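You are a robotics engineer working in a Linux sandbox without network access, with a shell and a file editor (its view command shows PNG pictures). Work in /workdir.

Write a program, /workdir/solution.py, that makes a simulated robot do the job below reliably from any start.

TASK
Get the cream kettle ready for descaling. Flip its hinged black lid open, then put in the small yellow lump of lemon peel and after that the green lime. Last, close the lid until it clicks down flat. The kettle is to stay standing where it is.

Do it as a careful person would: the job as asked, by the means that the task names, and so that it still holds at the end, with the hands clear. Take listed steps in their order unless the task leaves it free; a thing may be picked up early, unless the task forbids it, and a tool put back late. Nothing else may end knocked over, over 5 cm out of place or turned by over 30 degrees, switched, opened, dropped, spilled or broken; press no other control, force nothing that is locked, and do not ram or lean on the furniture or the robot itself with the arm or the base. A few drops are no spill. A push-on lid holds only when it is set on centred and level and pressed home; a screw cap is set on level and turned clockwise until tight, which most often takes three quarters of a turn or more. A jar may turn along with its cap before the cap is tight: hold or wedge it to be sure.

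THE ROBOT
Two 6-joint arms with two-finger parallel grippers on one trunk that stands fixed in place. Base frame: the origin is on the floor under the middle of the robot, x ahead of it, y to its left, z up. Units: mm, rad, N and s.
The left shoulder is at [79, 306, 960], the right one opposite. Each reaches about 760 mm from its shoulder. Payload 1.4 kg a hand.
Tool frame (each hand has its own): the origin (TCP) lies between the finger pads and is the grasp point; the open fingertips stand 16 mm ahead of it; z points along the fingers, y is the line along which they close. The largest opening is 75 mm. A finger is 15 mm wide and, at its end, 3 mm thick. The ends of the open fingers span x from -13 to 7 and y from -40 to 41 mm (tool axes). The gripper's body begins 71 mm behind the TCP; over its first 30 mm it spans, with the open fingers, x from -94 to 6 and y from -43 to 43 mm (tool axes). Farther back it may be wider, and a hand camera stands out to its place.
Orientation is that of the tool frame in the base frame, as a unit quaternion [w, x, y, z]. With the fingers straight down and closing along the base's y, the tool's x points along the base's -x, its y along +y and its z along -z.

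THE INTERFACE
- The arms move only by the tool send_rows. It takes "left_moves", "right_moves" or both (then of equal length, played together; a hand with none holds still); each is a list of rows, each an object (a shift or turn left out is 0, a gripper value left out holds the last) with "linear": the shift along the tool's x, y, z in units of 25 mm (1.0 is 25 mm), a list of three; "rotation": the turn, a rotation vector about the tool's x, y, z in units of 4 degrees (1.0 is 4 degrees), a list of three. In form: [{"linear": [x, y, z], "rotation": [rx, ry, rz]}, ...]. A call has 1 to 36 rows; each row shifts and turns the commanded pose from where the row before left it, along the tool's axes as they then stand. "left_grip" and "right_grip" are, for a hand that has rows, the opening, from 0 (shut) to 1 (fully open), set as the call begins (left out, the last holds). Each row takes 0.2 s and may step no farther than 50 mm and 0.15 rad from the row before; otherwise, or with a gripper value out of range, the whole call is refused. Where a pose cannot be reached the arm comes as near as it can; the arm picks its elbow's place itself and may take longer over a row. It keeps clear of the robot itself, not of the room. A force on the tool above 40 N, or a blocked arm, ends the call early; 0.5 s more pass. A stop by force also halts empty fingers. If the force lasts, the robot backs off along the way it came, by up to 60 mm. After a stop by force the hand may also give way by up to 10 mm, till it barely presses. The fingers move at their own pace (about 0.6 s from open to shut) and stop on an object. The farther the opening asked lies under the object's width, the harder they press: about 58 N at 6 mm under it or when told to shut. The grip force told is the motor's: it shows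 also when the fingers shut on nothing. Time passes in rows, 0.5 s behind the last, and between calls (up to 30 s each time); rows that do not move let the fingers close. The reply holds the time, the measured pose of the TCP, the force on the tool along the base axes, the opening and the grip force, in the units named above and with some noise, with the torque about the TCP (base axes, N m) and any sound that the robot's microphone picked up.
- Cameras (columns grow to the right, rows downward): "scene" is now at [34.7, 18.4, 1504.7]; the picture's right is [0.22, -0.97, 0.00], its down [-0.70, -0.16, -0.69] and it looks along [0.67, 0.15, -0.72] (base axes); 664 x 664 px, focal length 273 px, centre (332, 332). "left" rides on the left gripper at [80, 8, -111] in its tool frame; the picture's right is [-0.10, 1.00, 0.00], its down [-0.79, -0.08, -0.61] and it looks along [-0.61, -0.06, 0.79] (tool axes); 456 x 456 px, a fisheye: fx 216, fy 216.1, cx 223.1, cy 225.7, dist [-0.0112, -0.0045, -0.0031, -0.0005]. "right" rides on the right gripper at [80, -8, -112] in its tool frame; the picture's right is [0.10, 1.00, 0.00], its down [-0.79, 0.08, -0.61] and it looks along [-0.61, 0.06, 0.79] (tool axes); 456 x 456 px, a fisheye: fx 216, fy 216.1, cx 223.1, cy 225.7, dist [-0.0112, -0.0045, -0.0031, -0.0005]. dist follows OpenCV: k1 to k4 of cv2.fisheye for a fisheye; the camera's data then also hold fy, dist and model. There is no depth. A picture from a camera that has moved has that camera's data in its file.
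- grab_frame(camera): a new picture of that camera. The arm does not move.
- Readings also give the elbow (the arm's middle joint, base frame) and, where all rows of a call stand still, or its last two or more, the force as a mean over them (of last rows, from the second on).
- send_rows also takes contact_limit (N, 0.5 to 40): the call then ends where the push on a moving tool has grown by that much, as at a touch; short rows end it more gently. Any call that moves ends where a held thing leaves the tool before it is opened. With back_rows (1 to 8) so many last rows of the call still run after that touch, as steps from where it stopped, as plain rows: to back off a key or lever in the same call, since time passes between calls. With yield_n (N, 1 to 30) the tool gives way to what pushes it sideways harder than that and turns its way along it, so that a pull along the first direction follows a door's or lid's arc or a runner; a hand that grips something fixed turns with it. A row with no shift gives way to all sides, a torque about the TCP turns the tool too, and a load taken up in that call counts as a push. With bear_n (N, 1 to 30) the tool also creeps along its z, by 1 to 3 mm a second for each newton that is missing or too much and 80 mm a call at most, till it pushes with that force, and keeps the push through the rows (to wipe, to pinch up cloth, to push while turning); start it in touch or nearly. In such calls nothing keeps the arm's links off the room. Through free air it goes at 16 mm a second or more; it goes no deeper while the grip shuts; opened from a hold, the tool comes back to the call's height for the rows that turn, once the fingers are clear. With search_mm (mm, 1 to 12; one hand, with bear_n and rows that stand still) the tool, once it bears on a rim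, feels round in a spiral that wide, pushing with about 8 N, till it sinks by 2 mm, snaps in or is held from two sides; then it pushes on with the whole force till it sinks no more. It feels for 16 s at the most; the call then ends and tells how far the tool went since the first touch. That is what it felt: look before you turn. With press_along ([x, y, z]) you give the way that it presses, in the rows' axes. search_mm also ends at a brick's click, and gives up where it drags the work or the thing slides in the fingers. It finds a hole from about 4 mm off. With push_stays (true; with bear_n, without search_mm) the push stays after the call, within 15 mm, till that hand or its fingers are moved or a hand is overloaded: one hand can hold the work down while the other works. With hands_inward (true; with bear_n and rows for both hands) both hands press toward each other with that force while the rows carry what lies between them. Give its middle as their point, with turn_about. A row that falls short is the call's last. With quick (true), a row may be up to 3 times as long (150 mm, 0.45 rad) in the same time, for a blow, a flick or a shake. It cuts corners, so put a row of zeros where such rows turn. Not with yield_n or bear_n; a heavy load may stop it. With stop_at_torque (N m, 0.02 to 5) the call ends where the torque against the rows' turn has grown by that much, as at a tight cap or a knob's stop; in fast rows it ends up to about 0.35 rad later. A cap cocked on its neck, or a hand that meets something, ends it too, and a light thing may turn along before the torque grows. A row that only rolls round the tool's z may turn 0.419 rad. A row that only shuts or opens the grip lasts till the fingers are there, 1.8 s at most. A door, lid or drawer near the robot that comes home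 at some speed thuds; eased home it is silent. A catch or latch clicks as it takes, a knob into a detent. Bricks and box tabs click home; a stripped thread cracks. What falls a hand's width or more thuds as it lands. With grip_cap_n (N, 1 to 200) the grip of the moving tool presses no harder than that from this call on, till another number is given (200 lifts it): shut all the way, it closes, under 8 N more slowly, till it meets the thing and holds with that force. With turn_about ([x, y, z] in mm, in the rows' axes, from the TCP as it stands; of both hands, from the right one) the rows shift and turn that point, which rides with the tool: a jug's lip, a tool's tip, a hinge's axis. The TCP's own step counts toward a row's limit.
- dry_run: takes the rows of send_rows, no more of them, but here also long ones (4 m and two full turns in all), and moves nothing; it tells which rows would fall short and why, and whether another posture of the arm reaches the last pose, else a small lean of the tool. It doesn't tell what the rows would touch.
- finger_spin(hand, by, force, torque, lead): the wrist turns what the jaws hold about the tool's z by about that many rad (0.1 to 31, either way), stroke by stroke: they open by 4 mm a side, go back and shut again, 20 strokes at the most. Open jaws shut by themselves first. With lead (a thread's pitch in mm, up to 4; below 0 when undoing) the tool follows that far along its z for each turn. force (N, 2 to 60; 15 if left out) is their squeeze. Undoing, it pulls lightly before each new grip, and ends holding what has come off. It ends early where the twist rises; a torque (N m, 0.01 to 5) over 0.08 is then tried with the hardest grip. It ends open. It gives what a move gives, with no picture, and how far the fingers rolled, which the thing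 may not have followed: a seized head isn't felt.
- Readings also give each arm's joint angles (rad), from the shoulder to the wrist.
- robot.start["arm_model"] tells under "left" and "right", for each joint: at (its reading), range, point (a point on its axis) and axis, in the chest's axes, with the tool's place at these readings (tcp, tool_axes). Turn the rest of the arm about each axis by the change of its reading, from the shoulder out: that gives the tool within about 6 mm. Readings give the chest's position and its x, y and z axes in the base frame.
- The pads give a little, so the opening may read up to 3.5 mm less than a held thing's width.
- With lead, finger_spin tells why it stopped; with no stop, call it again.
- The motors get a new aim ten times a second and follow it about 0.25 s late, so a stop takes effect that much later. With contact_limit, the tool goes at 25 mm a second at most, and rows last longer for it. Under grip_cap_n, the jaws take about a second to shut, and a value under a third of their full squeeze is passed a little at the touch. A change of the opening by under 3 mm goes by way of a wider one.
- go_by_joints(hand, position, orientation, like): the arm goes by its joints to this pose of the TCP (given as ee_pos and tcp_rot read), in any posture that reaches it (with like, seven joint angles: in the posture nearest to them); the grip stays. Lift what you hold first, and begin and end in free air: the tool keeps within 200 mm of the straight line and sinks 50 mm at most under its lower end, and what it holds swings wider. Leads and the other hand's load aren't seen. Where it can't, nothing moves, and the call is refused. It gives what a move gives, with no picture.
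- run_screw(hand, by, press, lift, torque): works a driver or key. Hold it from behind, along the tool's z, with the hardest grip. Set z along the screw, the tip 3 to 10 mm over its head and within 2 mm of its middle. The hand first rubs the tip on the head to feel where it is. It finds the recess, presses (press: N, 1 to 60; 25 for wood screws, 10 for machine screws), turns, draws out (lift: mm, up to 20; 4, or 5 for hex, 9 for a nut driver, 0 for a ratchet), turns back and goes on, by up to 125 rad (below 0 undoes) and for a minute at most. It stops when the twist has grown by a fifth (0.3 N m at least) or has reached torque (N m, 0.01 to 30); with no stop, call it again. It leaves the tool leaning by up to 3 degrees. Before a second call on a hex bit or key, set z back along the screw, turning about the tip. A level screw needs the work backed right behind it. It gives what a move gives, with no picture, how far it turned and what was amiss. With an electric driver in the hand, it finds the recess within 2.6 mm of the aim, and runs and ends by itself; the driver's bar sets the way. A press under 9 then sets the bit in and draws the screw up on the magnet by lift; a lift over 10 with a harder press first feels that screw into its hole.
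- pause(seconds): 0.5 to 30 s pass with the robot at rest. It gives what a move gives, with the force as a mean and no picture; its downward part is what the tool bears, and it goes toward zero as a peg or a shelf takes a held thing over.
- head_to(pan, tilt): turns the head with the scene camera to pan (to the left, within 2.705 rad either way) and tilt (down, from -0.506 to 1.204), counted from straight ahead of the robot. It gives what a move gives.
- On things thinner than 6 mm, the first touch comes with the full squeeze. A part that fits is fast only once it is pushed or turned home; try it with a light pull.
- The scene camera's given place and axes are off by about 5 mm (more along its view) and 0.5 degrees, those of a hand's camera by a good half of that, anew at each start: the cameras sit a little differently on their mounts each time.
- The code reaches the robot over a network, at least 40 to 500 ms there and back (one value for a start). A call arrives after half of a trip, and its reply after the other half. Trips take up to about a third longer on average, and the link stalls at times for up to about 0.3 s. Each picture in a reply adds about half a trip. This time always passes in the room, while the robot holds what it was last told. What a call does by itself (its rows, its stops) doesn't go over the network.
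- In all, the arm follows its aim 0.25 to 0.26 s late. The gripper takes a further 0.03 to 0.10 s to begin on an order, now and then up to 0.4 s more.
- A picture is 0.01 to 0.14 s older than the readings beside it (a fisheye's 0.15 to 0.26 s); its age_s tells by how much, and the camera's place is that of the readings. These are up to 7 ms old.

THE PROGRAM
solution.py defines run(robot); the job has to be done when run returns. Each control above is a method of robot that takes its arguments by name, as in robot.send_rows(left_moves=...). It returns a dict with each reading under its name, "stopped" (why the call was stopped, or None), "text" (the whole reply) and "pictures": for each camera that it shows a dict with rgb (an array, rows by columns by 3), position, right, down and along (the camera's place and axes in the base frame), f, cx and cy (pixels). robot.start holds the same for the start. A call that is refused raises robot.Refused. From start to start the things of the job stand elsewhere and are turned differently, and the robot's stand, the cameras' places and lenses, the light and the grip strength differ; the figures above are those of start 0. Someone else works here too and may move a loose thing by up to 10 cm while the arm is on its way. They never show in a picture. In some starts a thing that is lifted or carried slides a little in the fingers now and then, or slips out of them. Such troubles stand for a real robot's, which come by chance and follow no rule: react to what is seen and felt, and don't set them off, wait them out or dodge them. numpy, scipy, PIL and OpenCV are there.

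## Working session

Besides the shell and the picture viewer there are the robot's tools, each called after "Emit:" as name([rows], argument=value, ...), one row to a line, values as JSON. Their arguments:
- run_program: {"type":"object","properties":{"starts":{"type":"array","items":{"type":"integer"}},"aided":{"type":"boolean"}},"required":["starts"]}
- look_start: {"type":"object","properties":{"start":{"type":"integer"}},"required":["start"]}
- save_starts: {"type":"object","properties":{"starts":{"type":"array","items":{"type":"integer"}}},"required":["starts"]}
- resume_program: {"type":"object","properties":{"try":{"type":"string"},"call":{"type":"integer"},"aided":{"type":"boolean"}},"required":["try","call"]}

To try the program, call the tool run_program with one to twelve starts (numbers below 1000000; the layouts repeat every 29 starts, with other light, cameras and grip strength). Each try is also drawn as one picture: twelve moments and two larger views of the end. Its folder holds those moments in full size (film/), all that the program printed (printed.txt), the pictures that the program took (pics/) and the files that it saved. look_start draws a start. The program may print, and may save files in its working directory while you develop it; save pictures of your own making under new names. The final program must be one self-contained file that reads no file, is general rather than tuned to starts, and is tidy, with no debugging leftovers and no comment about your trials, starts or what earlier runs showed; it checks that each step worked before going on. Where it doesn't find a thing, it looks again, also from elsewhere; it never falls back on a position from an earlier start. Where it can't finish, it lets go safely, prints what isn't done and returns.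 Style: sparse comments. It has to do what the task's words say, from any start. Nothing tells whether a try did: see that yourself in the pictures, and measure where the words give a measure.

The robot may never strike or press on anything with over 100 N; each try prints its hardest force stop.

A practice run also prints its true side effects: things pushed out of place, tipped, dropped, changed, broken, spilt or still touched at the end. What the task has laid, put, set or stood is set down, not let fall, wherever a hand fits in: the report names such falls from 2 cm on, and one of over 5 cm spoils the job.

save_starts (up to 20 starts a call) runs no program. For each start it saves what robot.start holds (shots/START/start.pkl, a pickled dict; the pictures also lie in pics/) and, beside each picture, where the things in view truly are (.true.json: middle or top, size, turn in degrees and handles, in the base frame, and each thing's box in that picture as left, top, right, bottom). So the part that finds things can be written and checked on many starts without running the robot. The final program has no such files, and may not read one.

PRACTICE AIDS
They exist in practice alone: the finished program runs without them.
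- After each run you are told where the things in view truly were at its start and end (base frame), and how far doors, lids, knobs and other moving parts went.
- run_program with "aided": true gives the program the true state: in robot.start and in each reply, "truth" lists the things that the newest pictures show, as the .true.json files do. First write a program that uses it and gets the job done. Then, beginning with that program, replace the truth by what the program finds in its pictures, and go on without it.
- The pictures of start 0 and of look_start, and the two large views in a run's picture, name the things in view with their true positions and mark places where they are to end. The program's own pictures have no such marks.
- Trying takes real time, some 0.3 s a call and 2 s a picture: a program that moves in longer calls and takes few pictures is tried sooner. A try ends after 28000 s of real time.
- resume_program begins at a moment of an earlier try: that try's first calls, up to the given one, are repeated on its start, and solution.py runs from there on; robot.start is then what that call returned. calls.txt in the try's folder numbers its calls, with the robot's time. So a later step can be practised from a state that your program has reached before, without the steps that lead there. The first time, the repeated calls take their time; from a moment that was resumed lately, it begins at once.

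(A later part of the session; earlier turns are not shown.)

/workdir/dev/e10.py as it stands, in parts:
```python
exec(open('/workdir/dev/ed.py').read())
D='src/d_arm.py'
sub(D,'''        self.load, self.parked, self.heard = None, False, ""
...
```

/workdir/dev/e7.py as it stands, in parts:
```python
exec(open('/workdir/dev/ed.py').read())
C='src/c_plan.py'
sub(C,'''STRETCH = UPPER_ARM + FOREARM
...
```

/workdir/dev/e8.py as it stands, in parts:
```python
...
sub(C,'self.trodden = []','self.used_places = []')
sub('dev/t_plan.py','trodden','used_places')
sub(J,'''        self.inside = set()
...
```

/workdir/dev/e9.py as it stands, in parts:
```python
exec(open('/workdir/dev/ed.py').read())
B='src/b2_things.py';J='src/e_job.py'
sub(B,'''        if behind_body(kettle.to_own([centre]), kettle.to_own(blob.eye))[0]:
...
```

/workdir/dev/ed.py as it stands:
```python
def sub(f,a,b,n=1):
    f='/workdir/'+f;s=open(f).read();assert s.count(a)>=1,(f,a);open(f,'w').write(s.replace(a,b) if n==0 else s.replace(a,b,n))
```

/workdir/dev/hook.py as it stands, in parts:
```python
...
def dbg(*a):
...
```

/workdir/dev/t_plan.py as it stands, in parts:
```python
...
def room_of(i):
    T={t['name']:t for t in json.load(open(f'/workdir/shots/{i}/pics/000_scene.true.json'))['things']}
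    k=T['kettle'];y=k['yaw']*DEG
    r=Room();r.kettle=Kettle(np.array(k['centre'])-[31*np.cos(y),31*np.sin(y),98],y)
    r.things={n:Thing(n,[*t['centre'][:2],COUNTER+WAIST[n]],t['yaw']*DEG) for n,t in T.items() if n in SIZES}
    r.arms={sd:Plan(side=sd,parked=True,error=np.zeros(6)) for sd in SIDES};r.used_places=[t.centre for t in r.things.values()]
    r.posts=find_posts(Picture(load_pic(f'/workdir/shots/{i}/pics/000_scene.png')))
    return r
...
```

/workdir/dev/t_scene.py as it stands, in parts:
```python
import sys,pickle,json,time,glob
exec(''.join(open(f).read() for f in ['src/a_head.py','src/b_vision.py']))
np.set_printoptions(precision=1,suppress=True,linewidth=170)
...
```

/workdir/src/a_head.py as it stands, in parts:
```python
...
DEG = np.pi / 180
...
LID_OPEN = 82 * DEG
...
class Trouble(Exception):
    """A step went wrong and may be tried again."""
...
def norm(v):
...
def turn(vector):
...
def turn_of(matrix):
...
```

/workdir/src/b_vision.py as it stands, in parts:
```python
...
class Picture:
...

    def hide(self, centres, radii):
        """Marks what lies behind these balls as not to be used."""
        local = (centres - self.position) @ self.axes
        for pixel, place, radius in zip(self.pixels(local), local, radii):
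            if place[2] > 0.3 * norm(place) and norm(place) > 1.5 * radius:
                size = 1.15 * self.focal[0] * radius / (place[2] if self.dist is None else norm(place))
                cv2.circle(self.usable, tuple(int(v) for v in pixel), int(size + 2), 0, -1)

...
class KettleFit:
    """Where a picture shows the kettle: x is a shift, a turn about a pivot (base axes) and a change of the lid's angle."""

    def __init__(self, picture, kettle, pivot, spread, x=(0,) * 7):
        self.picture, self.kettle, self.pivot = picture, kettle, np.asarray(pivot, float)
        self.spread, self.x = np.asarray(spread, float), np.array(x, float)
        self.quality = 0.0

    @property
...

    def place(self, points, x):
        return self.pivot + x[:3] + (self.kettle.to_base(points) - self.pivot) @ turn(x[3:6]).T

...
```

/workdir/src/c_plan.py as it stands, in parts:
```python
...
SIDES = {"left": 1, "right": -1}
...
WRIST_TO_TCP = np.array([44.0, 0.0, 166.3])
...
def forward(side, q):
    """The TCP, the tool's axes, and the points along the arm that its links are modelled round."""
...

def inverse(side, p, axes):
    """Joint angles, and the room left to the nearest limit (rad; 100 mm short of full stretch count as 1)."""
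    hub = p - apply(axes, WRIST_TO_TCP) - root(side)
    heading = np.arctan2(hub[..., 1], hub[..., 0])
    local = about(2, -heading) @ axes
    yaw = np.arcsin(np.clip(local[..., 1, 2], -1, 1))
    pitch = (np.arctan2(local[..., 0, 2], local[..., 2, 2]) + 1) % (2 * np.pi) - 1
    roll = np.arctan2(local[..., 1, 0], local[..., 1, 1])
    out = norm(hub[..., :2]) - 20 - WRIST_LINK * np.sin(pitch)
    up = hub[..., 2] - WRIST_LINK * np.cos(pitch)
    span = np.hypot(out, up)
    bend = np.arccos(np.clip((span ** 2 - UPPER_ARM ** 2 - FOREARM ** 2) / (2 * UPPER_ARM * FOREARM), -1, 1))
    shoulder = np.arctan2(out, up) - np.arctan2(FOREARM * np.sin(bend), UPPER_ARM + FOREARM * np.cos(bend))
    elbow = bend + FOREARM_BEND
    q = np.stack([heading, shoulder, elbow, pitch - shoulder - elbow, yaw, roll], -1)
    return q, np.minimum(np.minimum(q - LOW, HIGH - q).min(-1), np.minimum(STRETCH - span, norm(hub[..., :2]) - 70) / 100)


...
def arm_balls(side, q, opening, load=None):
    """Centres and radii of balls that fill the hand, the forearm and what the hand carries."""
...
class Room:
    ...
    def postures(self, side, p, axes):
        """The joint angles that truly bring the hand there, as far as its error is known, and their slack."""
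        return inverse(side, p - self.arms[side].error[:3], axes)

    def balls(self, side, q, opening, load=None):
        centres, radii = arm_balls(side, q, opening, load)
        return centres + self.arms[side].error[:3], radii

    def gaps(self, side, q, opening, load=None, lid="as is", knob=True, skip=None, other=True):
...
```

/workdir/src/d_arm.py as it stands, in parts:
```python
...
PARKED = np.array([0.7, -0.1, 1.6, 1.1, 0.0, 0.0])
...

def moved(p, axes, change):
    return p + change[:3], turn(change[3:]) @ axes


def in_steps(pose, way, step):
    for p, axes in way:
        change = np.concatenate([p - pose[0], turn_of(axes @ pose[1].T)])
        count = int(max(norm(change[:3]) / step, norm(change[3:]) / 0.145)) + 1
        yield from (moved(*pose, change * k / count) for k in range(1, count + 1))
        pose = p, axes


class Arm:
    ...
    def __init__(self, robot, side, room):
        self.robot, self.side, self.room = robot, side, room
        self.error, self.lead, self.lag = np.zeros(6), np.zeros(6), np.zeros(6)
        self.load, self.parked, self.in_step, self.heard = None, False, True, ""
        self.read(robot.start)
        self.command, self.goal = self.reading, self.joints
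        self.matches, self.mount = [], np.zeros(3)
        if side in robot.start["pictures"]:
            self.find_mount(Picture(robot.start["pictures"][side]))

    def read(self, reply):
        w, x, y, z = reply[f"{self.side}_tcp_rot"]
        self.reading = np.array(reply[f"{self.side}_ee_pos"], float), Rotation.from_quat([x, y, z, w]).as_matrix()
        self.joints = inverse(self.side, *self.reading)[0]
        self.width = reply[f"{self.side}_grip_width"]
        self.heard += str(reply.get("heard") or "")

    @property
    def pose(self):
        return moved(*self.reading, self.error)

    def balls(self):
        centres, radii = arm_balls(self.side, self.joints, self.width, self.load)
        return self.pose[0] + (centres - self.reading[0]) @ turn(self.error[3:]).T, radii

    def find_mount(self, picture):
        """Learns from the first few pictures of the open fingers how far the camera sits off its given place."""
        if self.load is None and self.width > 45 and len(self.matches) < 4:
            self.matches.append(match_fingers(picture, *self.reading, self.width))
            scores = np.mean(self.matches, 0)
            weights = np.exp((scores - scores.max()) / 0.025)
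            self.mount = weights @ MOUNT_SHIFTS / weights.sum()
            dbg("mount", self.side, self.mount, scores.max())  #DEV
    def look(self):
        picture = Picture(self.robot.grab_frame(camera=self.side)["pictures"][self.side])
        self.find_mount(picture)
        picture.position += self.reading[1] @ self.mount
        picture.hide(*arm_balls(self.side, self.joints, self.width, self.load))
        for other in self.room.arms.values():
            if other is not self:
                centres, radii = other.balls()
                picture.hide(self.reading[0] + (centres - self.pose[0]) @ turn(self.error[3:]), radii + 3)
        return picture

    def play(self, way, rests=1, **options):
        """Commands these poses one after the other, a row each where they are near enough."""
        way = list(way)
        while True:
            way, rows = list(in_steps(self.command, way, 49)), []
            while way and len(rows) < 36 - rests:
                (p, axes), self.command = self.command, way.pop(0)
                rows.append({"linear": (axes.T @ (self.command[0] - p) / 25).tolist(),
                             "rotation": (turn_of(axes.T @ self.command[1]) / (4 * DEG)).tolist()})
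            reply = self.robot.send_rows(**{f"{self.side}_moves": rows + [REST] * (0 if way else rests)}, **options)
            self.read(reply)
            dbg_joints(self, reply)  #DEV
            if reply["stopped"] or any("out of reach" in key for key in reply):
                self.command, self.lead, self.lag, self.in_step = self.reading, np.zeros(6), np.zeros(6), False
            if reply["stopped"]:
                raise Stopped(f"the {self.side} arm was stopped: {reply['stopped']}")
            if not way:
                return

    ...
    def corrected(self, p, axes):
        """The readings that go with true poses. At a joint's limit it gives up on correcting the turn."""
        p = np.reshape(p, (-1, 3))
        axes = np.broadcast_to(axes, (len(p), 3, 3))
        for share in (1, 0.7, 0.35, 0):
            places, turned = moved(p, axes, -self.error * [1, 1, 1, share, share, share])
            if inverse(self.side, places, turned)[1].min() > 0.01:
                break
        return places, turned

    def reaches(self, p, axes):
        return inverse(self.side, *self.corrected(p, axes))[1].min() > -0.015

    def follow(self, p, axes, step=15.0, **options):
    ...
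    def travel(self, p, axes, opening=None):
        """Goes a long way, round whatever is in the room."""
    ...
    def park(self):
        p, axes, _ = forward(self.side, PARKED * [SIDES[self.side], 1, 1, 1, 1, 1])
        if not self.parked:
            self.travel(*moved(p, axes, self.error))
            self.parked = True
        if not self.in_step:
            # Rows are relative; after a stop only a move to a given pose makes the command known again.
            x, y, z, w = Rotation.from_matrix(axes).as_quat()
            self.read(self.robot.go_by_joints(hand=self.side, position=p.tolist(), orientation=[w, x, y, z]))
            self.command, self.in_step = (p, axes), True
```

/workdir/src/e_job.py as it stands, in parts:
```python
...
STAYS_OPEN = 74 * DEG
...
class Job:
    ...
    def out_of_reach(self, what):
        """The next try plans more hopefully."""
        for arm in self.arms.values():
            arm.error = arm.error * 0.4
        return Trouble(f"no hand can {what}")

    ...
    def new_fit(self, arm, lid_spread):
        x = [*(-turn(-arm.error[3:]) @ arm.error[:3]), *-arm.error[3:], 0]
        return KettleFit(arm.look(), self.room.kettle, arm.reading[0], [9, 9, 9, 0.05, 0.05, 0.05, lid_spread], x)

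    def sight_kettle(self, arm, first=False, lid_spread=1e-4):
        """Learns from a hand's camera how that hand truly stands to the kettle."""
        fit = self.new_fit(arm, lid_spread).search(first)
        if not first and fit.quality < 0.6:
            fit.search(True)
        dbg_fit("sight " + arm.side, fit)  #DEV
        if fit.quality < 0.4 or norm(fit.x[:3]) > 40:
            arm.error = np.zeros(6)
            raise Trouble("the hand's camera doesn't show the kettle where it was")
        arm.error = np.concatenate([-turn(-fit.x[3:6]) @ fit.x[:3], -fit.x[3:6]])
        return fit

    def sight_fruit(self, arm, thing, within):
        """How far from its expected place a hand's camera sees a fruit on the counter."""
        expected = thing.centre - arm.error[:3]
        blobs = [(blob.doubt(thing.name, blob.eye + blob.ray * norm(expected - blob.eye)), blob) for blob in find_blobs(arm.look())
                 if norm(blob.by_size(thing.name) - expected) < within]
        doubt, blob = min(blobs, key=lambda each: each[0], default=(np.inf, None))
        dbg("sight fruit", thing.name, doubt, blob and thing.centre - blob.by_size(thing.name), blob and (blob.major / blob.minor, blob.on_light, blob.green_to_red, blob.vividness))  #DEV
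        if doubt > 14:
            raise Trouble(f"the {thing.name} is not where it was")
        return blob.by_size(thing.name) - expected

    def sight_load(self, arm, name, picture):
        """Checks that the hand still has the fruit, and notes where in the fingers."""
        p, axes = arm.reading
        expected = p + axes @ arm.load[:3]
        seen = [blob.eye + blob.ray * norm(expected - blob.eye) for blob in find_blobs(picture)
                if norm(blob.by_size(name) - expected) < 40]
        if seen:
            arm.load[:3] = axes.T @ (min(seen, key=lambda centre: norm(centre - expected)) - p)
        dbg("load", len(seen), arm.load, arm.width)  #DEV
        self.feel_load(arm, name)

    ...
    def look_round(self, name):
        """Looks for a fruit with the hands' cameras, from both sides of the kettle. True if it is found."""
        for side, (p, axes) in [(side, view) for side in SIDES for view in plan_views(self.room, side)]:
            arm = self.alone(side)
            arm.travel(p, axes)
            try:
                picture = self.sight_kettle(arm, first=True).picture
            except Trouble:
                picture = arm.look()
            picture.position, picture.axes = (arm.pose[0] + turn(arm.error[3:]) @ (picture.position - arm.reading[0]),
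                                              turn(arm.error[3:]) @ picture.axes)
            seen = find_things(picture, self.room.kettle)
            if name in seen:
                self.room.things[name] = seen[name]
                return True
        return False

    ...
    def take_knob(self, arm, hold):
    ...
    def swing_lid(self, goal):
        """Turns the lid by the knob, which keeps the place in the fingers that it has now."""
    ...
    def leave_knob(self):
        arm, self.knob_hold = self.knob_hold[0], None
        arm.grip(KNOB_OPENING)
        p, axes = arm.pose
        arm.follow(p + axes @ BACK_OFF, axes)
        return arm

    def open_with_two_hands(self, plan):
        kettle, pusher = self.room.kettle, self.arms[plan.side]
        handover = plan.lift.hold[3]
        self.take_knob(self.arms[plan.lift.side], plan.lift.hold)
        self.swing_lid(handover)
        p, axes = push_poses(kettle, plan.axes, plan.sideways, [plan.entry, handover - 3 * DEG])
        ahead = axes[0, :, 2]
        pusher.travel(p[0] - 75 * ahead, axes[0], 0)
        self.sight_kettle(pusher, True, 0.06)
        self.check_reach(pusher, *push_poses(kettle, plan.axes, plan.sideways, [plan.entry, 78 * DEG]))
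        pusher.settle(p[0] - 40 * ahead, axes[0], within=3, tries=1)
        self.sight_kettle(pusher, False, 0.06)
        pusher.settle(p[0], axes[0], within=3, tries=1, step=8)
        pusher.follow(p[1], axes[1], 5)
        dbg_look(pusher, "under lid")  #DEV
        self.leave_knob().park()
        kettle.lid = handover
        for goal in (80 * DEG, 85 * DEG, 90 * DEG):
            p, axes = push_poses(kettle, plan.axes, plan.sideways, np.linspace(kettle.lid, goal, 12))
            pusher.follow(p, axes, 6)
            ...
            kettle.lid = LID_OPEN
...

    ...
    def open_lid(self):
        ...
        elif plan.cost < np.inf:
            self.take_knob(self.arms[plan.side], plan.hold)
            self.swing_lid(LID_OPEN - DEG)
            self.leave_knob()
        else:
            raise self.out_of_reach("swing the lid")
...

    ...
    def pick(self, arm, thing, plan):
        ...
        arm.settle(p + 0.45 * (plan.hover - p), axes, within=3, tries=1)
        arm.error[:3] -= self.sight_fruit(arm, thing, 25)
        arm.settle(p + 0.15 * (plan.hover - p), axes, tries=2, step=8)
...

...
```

```bash
cd /workdir; rm -rf src_v3; cp -r src src_v3; cat > /tmp/e1.py <<'E'
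exec(open('/workdir/dev/ed.py').read())
# picture
sub('src/b_vision.py','''    def hide(self, centres, radii):''','''    def carry(self, old, new):
        """Moves the camera along with a hand that goes from one pose to another."""
        swing = new[1] @ old[1].T
        self.position, self.axes = new[0] + swing @ (self.position - old[0]), swing @ self.axes

    def hide(self, centres, radii):''')
sub('src/b_vision.py','''    def __init__(self, picture, kettle, pivot, spread, x=(0,) * 7):
        self.picture, self.kettle, self.pivot = picture, kettle, np.asarray(pivot, float)
        self.spread, self.x = np.asarray(spread, float), np.array(x, float)
        self.quality = 0.0
''','''    def __init__(self, picture, kettle, pivot, spread):
        self.picture, self.kettle, self.pivot, self.spread = picture, kettle, pivot, np.array(spread, float)
        self.x, self.quality = np.zeros(7), 0.0
''')
sub('src/b_vision.py','''    def place(self, points, x):''','''    def put_right(self, p, axes):
        """Where a pose that goes with the camera truly is, given that the kettle stands where it should."""
        swing = turn(self.x[3:6])
        return self.pivot + (p - self.pivot - self.x[:3]) @ swing, swing.T @ axes

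    def place(self, points, x):''')
# kinematics
sub('src/c_plan.py','''def inverse(side, p, axes):
    """Joint angles, and the room left to the nearest limit (rad; 100 mm short of full stretch count as 1)."""''','''def inverse(side, p, axes, twist=0.0):
    """Joint angles less their twist, and the room left to the nearest limit (100 mm of stretch count as 1 rad)."""''')
sub('src/c_plan.py','''pitch - shoulder - elbow, yaw, roll], -1)
''','''pitch - shoulder - elbow, yaw, roll], -1) - twist
''')
sub('src/c_plan.py','''        """The joint angles that truly bring the hand there, as far as its error is known, and their slack."""
        return inverse(side, p - self.arms[side].error[:3], axes)

    def balls(self, side, q, opening, load=None):
        centres, radii = arm_balls(side, q, opening, load)
        return centres + self.arms[side].error[:3], radii
''','''        """The joints' readings that truly bring the hand there, as far as their errors are known, and their slack."""
        return inverse(side, p - self.arms[side].shift, axes, self.arms[side].twist)

    def balls(self, side, q, opening, load=None):
        centres, radii = arm_balls(side, q + self.arms[side].twist, opening, load)
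        return centres + self.arms[side].shift, radii
''')
# arm
sub('src/d_arm.py','''        self.error, self.lead, self.lag = np.zeros(6), np.zeros(6), np.zeros(6)
''','''        self.twist, self.shift, self.lead, self.lag = np.zeros(6), np.zeros(3), np.zeros(6), np.zeros(6)
''')
sub('src/d_arm.py','''    @property
    def pose(self):
        return moved(*self.reading, self.error)

    def balls(self):
        centres, radii = arm_balls(self.side, self.joints, self.width, self.load)
        return self.pose[0] + (centres - self.reading[0]) @ turn(self.error[3:]).T, radii
''','''    def pose_at(self, joints):
        p, axes, _ = forward(self.side, joints + self.twist)
        return p + self.shift, axes

    @property
    def pose(self):
        return self.pose_at(self.joints)

    def learn(self, p, axes):
        """Takes the hand's true pose. The turn is put down to twisted wrist joints, and the rest to a shift."""
        for _ in range(3):
            now = self.pose[1]
            hinges = turn_of(self.pose_at(self.joints + 1e-3 * np.eye(6)[3:])[1] @ now.T) / 1e-3
            self.twist[3:] += np.linalg.solve(hinges @ hinges.T + 0.02 * np.eye(3),
                                              hinges @ turn_of(axes @ now.T) - 0.02 * self.twist[3:])
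        self.shift += p - self.pose[0]

    def forget(self, share):
        self.twist, self.shift = (1 - share) * self.twist, (1 - share) * self.shift

    def balls(self):
        return self.room.balls(self.side, self.joints, self.width, self.load)
''')
sub('src/d_arm.py','''        picture.hide(*arm_balls(self.side, self.joints, self.width, self.load))
        for other in self.room.arms.values():
            if other is not self:
                centres, radii = other.balls()
                picture.hide(self.reading[0] + (centres - self.pose[0]) @ turn(self.error[3:]), radii + 3)
        return picture
''','''        picture.carry(self.reading, self.pose)
        for arm in self.room.arms.values():
            centres, radii = arm.balls()
            picture.hide(centres, radii + 3 * (arm is not self))
        return picture
''')
sub('src/d_arm.py','''            if reply["stopped"] or any("out of reach" in key for key in reply):
                self.command, self.lead, self.lag, self.in_step = self.reading, np.zeros(6), np.zeros(6), False
''','''            if reply["stopped"] or any("out of reach" in key for key in reply):
                self.in_step = False
                if rows or reply["stopped"]:
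                    self.command, self.lead, self.lag = self.reading, np.zeros(6), np.zeros(6)
''')
sub('src/d_arm.py','''        axes = np.broadcast_to(axes, (len(p), 3, 3))
        for share in (1, 0.7, 0.35, 0):
            places, turned = moved(p, axes, -self.error * [1, 1, 1, share, share, share])
            if inverse(self.side, places, turned)[1].min() > 0.01:
                break
        return places, turned
''','''        axes = np.broadcast_to(axes, (len(p), 3, 3))
        q = self.room.postures(self.side, p, axes)[0]
        read, read_axes, _ = forward(self.side, q)
        places, swings = p + read - self.pose_at(q)[0], turn_of(read_axes @ np.swapaxes(axes, 1, 2))
        for share in (1, 0.7, 0.35, 0):
            turned = turn(share * swings) @ axes
            if inverse(self.side, places, turned)[1].min() > 0.01:
                break
        return places, turned
''')
sub('src/d_arm.py','''        p, axes, _ = forward(self.side, PARKED * [SIDES[self.side], 1, 1, 1, 1, 1])
        if not self.parked:
            self.travel(*moved(p, axes, self.error))
            self.parked = True
        if not self.in_step:
            # Rows are relative; after a stop only a move to a given pose makes the command known again.
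''','''        posture = PARKED * [SIDES[self.side], 1, 1, 1, 1, 1]
        if not self.parked:
            self.travel(*self.pose_at(posture))
            self.parked = True
        if not self.in_step:
            # Rows are relative; after a stop only a move to a given pose makes the command known again.
            p, axes, _ = forward(self.side, posture)
''')
sub('src/d_arm.py','''def moved(p, axes, change):
    return p + change[:3], turn(change[3:]) @ axes


def in_steps(pose, way, step):
    for p, axes in way:
        change = np.concatenate([p - pose[0], turn_of(axes @ pose[1].T)])
        count = int(max(norm(change[:3]) / step, norm(change[3:]) / 0.145)) + 1
        yield from (moved(*pose, change * k / count) for k in range(1, count + 1))
        pose = p, axes
''','''def in_steps(pose, way, step):
    for p, axes in way:
        shift, swing = p - pose[0], turn_of(axes @ pose[1].T)
        count = int(max(norm(shift) / step, norm(swing) / 0.145)) + 1
        for share in np.arange(1, count + 1) / count:
            yield pose[0] + share * shift, turn(share * swing) @ pose[1]
        pose = p, axes
''')
# job
sub('src/e_job.py','''            arm.error = arm.error * 0.4
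''','''            arm.forget(0.6)
''')
sub('src/e_job.py','''        x = [*(-turn(-arm.error[3:]) @ arm.error[:3]), *-arm.error[3:], 0]
        return KettleFit(arm.look(), self.room.kettle, arm.reading[0], [9, 9, 9, 0.05, 0.05, 0.05, lid_spread], x)
''','''        p, axes = arm.pose
        return KettleFit(arm.look(), self.room.kettle, p - axes @ WRIST_TO_TCP, [9, 9, 9, 0.05, 0.05, 0.05, lid_spread])
''')
sub('src/e_job.py','''        if fit.quality < 0.4 or norm(fit.x[:3]) > 40:
            arm.error = np.zeros(6)
            raise Trouble("the hand's camera doesn't show the kettle where it was")
        arm.error = np.concatenate([-turn(-fit.x[3:6]) @ fit.x[:3], -fit.x[3:6]])
        return fit
''','''        believed, seen = arm.pose, fit.put_right(*arm.pose)
        if fit.quality < 0.4 or norm(seen[0] - arm.reading[0]) > 48:
            arm.forget(1)
            raise Trouble("the hand's camera doesn't show the kettle where it was")
        arm.learn(*seen)
        dbg("   learnt", arm.twist[3:] / DEG, arm.shift, "moved", seen[0] - believed[0], "left", turn_of(seen[1] @ arm.pose[1].T) / DEG)  #DEV
        fit.picture.carry(believed, arm.pose)
        return fit
''')
sub('src/e_job.py','''        expected = thing.centre - arm.error[:3]
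''','''        expected = thing.centre
''')
sub('src/e_job.py','''        p, axes = arm.reading
        expected = p + axes @ arm.load[:3]''','''        p, axes = arm.pose
        expected = p + axes @ arm.load[:3]''')
sub('src/e_job.py','''            picture.position, picture.axes = (arm.pose[0] + turn(arm.error[3:]) @ (picture.position - arm.reading[0]),
                                              turn(arm.error[3:]) @ picture.axes)
''','')
sub('src/e_job.py','arm.error[:3] -=','arm.shift -=',0)
sub('dev/t_plan.py','error=np.zeros(6)','twist=np.zeros(6),shift=np.zeros(3)')
E
python3 /tmp/e1.py; grep -n "error\|moved(" src/*.py
```

```text
src/c_plan.py:125:        """The joints' readings that truly bring the hand there, as far as their errors are known, and their slack."""
src/d_arm.py:19:    """Takes true poses, and allows for the error of its readings and for its lag behind the command."""
src/e_job.py:24:        """Asks for a new plan where the arm's error, known by now, spoils this one. Later tries make do."""
```

```bash
cd /workdir; cat > /tmp/e2.py <<'E'
exec(open('/workdir/dev/ed.py').read())
sub('src/e_job.py','''    def open_with_two_hands(self, plan):''','''    def open_by_knob(self, plan):
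        arm = self.arms[plan.side]
        self.take_knob(arm, plan.hold)
        for goal in LID_OPEN + np.array([-2, -1, 1, 3]) * DEG:
            self.swing_lid(goal)
            self.room.kettle.lid = self.sight_kettle(arm, False, 0.1).lid
            if self.room.kettle.lid > STAYS_OPEN + 3.5 * DEG:
                break
        self.leave_knob()

    def open_with_two_hands(self, plan):''')
sub('src/e_job.py','''            self.take_knob(self.arms[plan.side], plan.hold)
            self.swing_lid(LID_OPEN - DEG)
            self.leave_knob()
''','''            self.open_by_knob(plan)
''')
E
python3 /tmp/e2.py; ./build.sh 0 0
```

```text
1764 lines
```

Emit:
run_program(starts=[101,107,116,117,118,119], aided=true)

```text
start 101: the program ran to its end; ended at 162 s after 79 calls; force stops 0; side effects: none; picture: runs/029_start101/film.png
truly, at the start (base frame, mm): kettle lid middle [434.0, 79.0, 1113.0], turned to -0.0 degrees (shut 0.0, open 82.0); lemon peel middle [378.0, 228.0, 925.0], turned -115.0 degrees; kettle middle [435.0, 51.0, 1012.0], turned -86.0 degrees; lime middle [530.0, -216.0, 937.0], turned -164.0 degrees; kettle switch middle [341.0, 20.0, 936.0], turned to -0.0 degrees (shut 0.0, open 14.0); carrot end middle [410.0, -209.0, 925.0], turned 0.0 degrees; top snack drawer middle [535.0, 115.0, 746.0], slid to 0.0 (shut 0.0, open 475.0)
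truly, at the end (base frame, mm): kettle lid middle [434.0, 78.0, 1113.0], turned to -0.0 degrees (shut 0.0, open 82.0); lemon peel middle [457.0, 37.0, 953.0], turned -95.0 degrees; kettle middle [435.0, 50.0, 1012.0], turned -86.0 degrees; carrot end middle [410.0, -209.0, 925.0], turned 0.0 degrees
truly, parts that move: kettle lid turns from 0 (shut) to 82 (open) degrees: -0 at the start, -0 to 82 on the way, -0 at the end; kettle switch turns from 0 (shut) to 14 (open) degrees: -0 at the start, -0 to -0 on the way, 0 at the end; top snack drawer slides from 0 (shut) to 475 (open) mm: 0 at the start, 0 to 0 on the way, 0 at the end; salad spinner crank turns from 0 (shut) to 360 (open) degrees: 0 at the start, 0 to 0 on the way, 0 at the end; spinner basket turns from 0 (shut) to 360 (open) degrees: 0 at the start, 0 to 0 on the way, 0 at the end; salad spinner lid turns from 0 (shut) to 100 (open) degrees: -0 at the start, -0 to -0 on the way, -0 at the end
Done: the lemon peel and the lime are in the kettle, and its lid is shut.
cpu 26 calls 79 time 162.3

start 107: the program ran to its end; ended at 173 s after 80 calls; force stops 0; side effects: none; picture: runs/029_start107/film.png
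truly, at the start (base frame, mm): kettle lid middle [489.0, -11.0, 1113.0], turned to -0.0 degrees (shut 0.0, open 82.0); lemon peel middle [476.0, 255.0, 925.0], turned -53.0 degrees; kettle middle [478.0, 15.0, 1012.0], turned 114.0 degrees; lime middle [659.0, -301.0, 937.0], turned -112.0 degrees; carrot end middle [460.0, -279.0, 925.0], turned 0.0 degrees; kettle switch middle [556.0, 76.0, 936.0], turned to -0.0 degrees (shut 0.0, open 14.0); top snack drawer middle [585.0, 65.0, 746.0], slid to 0.0 (shut 0.0, open 475.0)
truly, at the end (base frame, mm): kettle lid middle [489.0, -11.0, 1113.0], turned to -0.0 degrees (shut 0.0, open 82.0); kettle middle [478.0, 15.0, 1012.0], turned 114.0 degrees; carrot end middle [460.0, -279.0, 925.0], turned 0.0 degrees
truly, parts that move: kettle lid turns from 0 (shut) to 82 (open) degrees: -0 at the start, -0 to 82 on the way, -0 at the end; kettle switch turns from 0 (shut) to 14 (open) degrees: -0 at the start, -0 to -0 on the way, 0 at the end; top snack drawer slides from 0 (shut) to 475 (open) mm: 0 at the start, 0 to 0 on the way, 0 at the end; salad spinner crank turns from 0 (shut) to 360 (open) degrees: 0 at the start, 0 to 0 on the way, 0 at the end; spinner basket turns from 0 (shut) to 360 (open) degrees: 0 at the start, 0 to 0 on the way, 0 at the end; salad spinner lid turns from 0 (shut) to 100 (open) degrees: -0 at the start, -0 to -0 on the way, -0 at the end
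Done: the lemon peel and the lime are in the kettle, and its lid is shut.
cpu 30 calls 80 time 172.8

start 116: the program ran to its end; ended at 176 s after 84 calls; force stops 0; side effects: none; picture: runs/029_start116/film.png
truly, at the start (base frame, mm): kettle lid middle [539.0, 141.0, 1113.0], turned to -0.0 degrees (shut 0.0, open 82.0); lemon peel middle [687.0, 300.0, 925.0], turned -94.0 degrees; kettle middle [540.0, 169.0, 1012.0], turned 90.0 degrees; lime middle [455.0, -43.0, 937.0], turned 169.0 degrees; carrot end middle [460.0, -142.0, 925.0], turned 0.0 degrees; kettle switch middle [637.0, 193.0, 936.0], turned to -0.0 degrees (shut 0.0, open 14.0); top snack drawer middle [585.0, 115.0, 746.0], slid to 0.0 (shut 0.0, open 475.0)
truly, at the end (base frame, mm): kettle lid middle [539.0, 141.0, 1113.0], turned to -0.0 degrees (shut 0.0, open 82.0); kettle middle [540.0, 169.0, 1012.0], turned 90.0 degrees; carrot end middle [460.0, -142.0, 925.0], turned 0.0 degrees
truly, parts that move: kettle lid turns from 0 (shut) to 82 (open) degrees: -0 at the start, -0 to 82 on the way, -0 at the end; kettle switch turns from 0 (shut) to 14 (open) degrees: -0 at the start, -0 to -0 on the way, 0 at the end; top snack drawer slides from 0 (shut) to 475 (open) mm: 0 at the start, 0 to 0 on the way, 0 at the end; top utensil drawer slides from 0 (shut) to 475 (open) mm: 0 at the start, 0 to 0 on the way, 0 at the end
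Done: the lemon peel and the lime are in the kettle, and its lid is shut.
cpu 17 calls 84 time 175.5

start 117: the program ran to its end; ended at 182 s after 84 calls; force stops 0; side effects: none; picture: runs/029_start117/film.png
truly, at the start (base frame, mm): kettle lid middle [552.0, -83.0, 1113.0], turned to -0.0 degrees (shut 0.0, open 82.0); lemon peel middle [583.0, 133.0, 925.0], turned 171.0 degrees; kettle middle [557.0, -55.0, 1012.0], turned 81.0 degrees; lime middle [660.0, -266.0, 937.0], turned -73.0 degrees; carrot end middle [409.0, -320.0, 925.0], turned 0.0 degrees; top snack drawer middle [585.0, 115.0, 746.0], slid to 0.0 (shut 0.0, open 475.0)
truly, at the end (base frame, mm): kettle lid middle [552.0, -81.0, 1113.0], turned to -0.0 degrees (shut 0.0, open 82.0); kettle middle [557.0, -53.0, 1012.0], turned 83.0 degrees; carrot end middle [409.0, -320.0, 925.0], turned 0.0 degrees
truly, parts that move: kettle lid turns from 0 (shut) to 82 (open) degrees: -0 at the start, -0 to 82 on the way, -0 at the end; top snack drawer slides from 0 (shut) to 475 (open) mm: 0 at the start, 0 to 0 on the way, 0 at the end; salad spinner crank turns from 0 (shut) to 360 (open) degrees: 0 at the start, 0 to 0 on the way, 0 at the end; salad spinner lid turns from 0 (shut) to 100 (open) degrees: -0 at the start, -0 to -0 on the way, -0 at the end; spinner basket turns from 0 (shut) to 360 (open) degrees: 0 at the start, 0 to 0 on the way, 0 at the end; middle snack drawer slides from 0 (shut) to 475 (open) mm: 0 at the start, 0 to 0 on the way, 0 at the end; kettle switch turns from 0 (shut) to 14 (open) degrees: 0 at the start, 0 to 0 on the way, 0 at the end
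Done: the lemon peel and the lime are in the kettle, and its lid is shut.
cpu 16 calls 84 time 181.4

start 118: the program ran to its end; ended at 155 s after 82 calls; force stops 0; side effects: none; picture: runs/029_start118/film.png
truly, at the start (base frame, mm): kettle lid middle [539.0, 137.0, 1113.0], turned to -0.0 degrees (shut 0.0, open 82.0); lemon peel middle [661.0, 289.0, 925.0], turned -175.0 degrees; kettle middle [540.0, 165.0, 1012.0], turned 90.0 degrees; lime middle [528.0, -16.0, 937.0], turned -157.0 degrees; carrot end middle [460.0, -146.0, 925.0], turned 0.0 degrees; top snack drawer middle [585.0, 115.0, 746.0], slid to 0.0 (shut 0.0, open 475.0)
truly, at the end (base frame, mm): kettle lid middle [539.0, 138.0, 1113.0], turned to -0.0 degrees (shut 0.0, open 82.0); kettle middle [540.0, 166.0, 1012.0], turned 90.0 degrees; carrot end middle [460.0, -146.0, 925.0], turned 0.0 degrees
truly, parts that move: kettle lid turns from 0 (shut) to 82 (open) degrees: -0 at the start, -0 to 82 on the way, -0 at the end; top snack drawer slides from 0 (shut) to 475 (open) mm: 0 at the start, 0 to 0 on the way, 0 at the end; kettle switch turns from 0 (shut) to 14 (open) degrees: 0 at the start, 0 to 0 on the way, 0 at the end; top utensil drawer slides from 0 (shut) to 475 (open) mm: 0 at the start, 0 to 0 on the way, 0 at the end; spinner basket turns from 0 (shut) to 360 (open) degrees: 0 at the start, 0 to 0 on the way, 0 at the end; salad spinner crank turns from 0 (shut) to 360 (open) degrees: 0 at the start, 0 to 0 on the way, 0 at the end; salad spinner lid turns from 0 (shut) to 100 (open) degrees: -0 at the start, -0 to -0 on the way, -0 at the end
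Done: the lemon peel and the lime are in the kettle, and its lid is shut.
cpu 16 calls 82 time 154.9

start 119: the program ran to its end; ended at 191 s after 81 calls; force stops 0; side effects: none; picture: runs/029_start119/film.png
truly, at the start (base frame, mm): kettle lid middle [414.0, -61.0, 1113.0], turned to -0.0 degrees (shut 0.0, open 82.0); lemon peel middle [510.0, 208.0, 925.0], turned 170.0 degrees; kettle middle [412.0, -89.0, 1012.0], turned -94.0 degrees; lime middle [646.0, -239.0, 937.0], turned -38.0 degrees; carrot end middle [460.0, -362.0, 925.0], turned 0.0 degrees; kettle switch middle [314.0, -107.0, 936.0], turned to -0.0 degrees (shut 0.0, open 14.0); top snack drawer middle [585.0, 115.0, 746.0], slid to 0.0 (shut 0.0, open 475.0)
truly, at the end (base frame, mm): kettle lid middle [414.0, -62.0, 1113.0], turned to -0.0 degrees (shut 0.0, open 82.0); lemon peel middle [439.0, -110.0, 953.0], turned 63.0 degrees; kettle middle [412.0, -89.0, 1012.0], turned -94.0 degrees; lime middle [426.0, -67.0, 952.0], turned -22.0 degrees; carrot end middle [460.0, -362.0, 925.0], turned 0.0 degrees; kettle switch middle [314.0, -107.0, 936.0], turned to 0.0 degrees (shut 0.0, open 14.0)
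truly, parts that move: kettle lid turns from 0 (shut) to 82 (open) degrees: -0 at the start, -0 to 82 on the way, -0 at the end; kettle switch turns from 0 (shut) to 14 (open) degrees: -0 at the start, -0 to -0 on the way, 0 at the end; top snack drawer slides from 0 (shut) to 475 (open) mm: 0 at the start, 0 to 0 on the way, 0 at the end; spinner basket turns from 0 (shut) to 360 (open) degrees: 0 at the start, 0 to 0 on the way, 0 at the end; salad spinner crank turns from 0 (shut) to 360 (open) degrees: 0 at the start, 0 to 0 on the way, 0 at the end; salad spinner lid turns from 0 (shut) to 100 (open) degrees: -0 at the start, -0 to -0 on the way, -0 at the end
Done: the lemon peel and the lime are in the kettle, and its lid is shut.
cpu 29 calls 81 time 190.6
```

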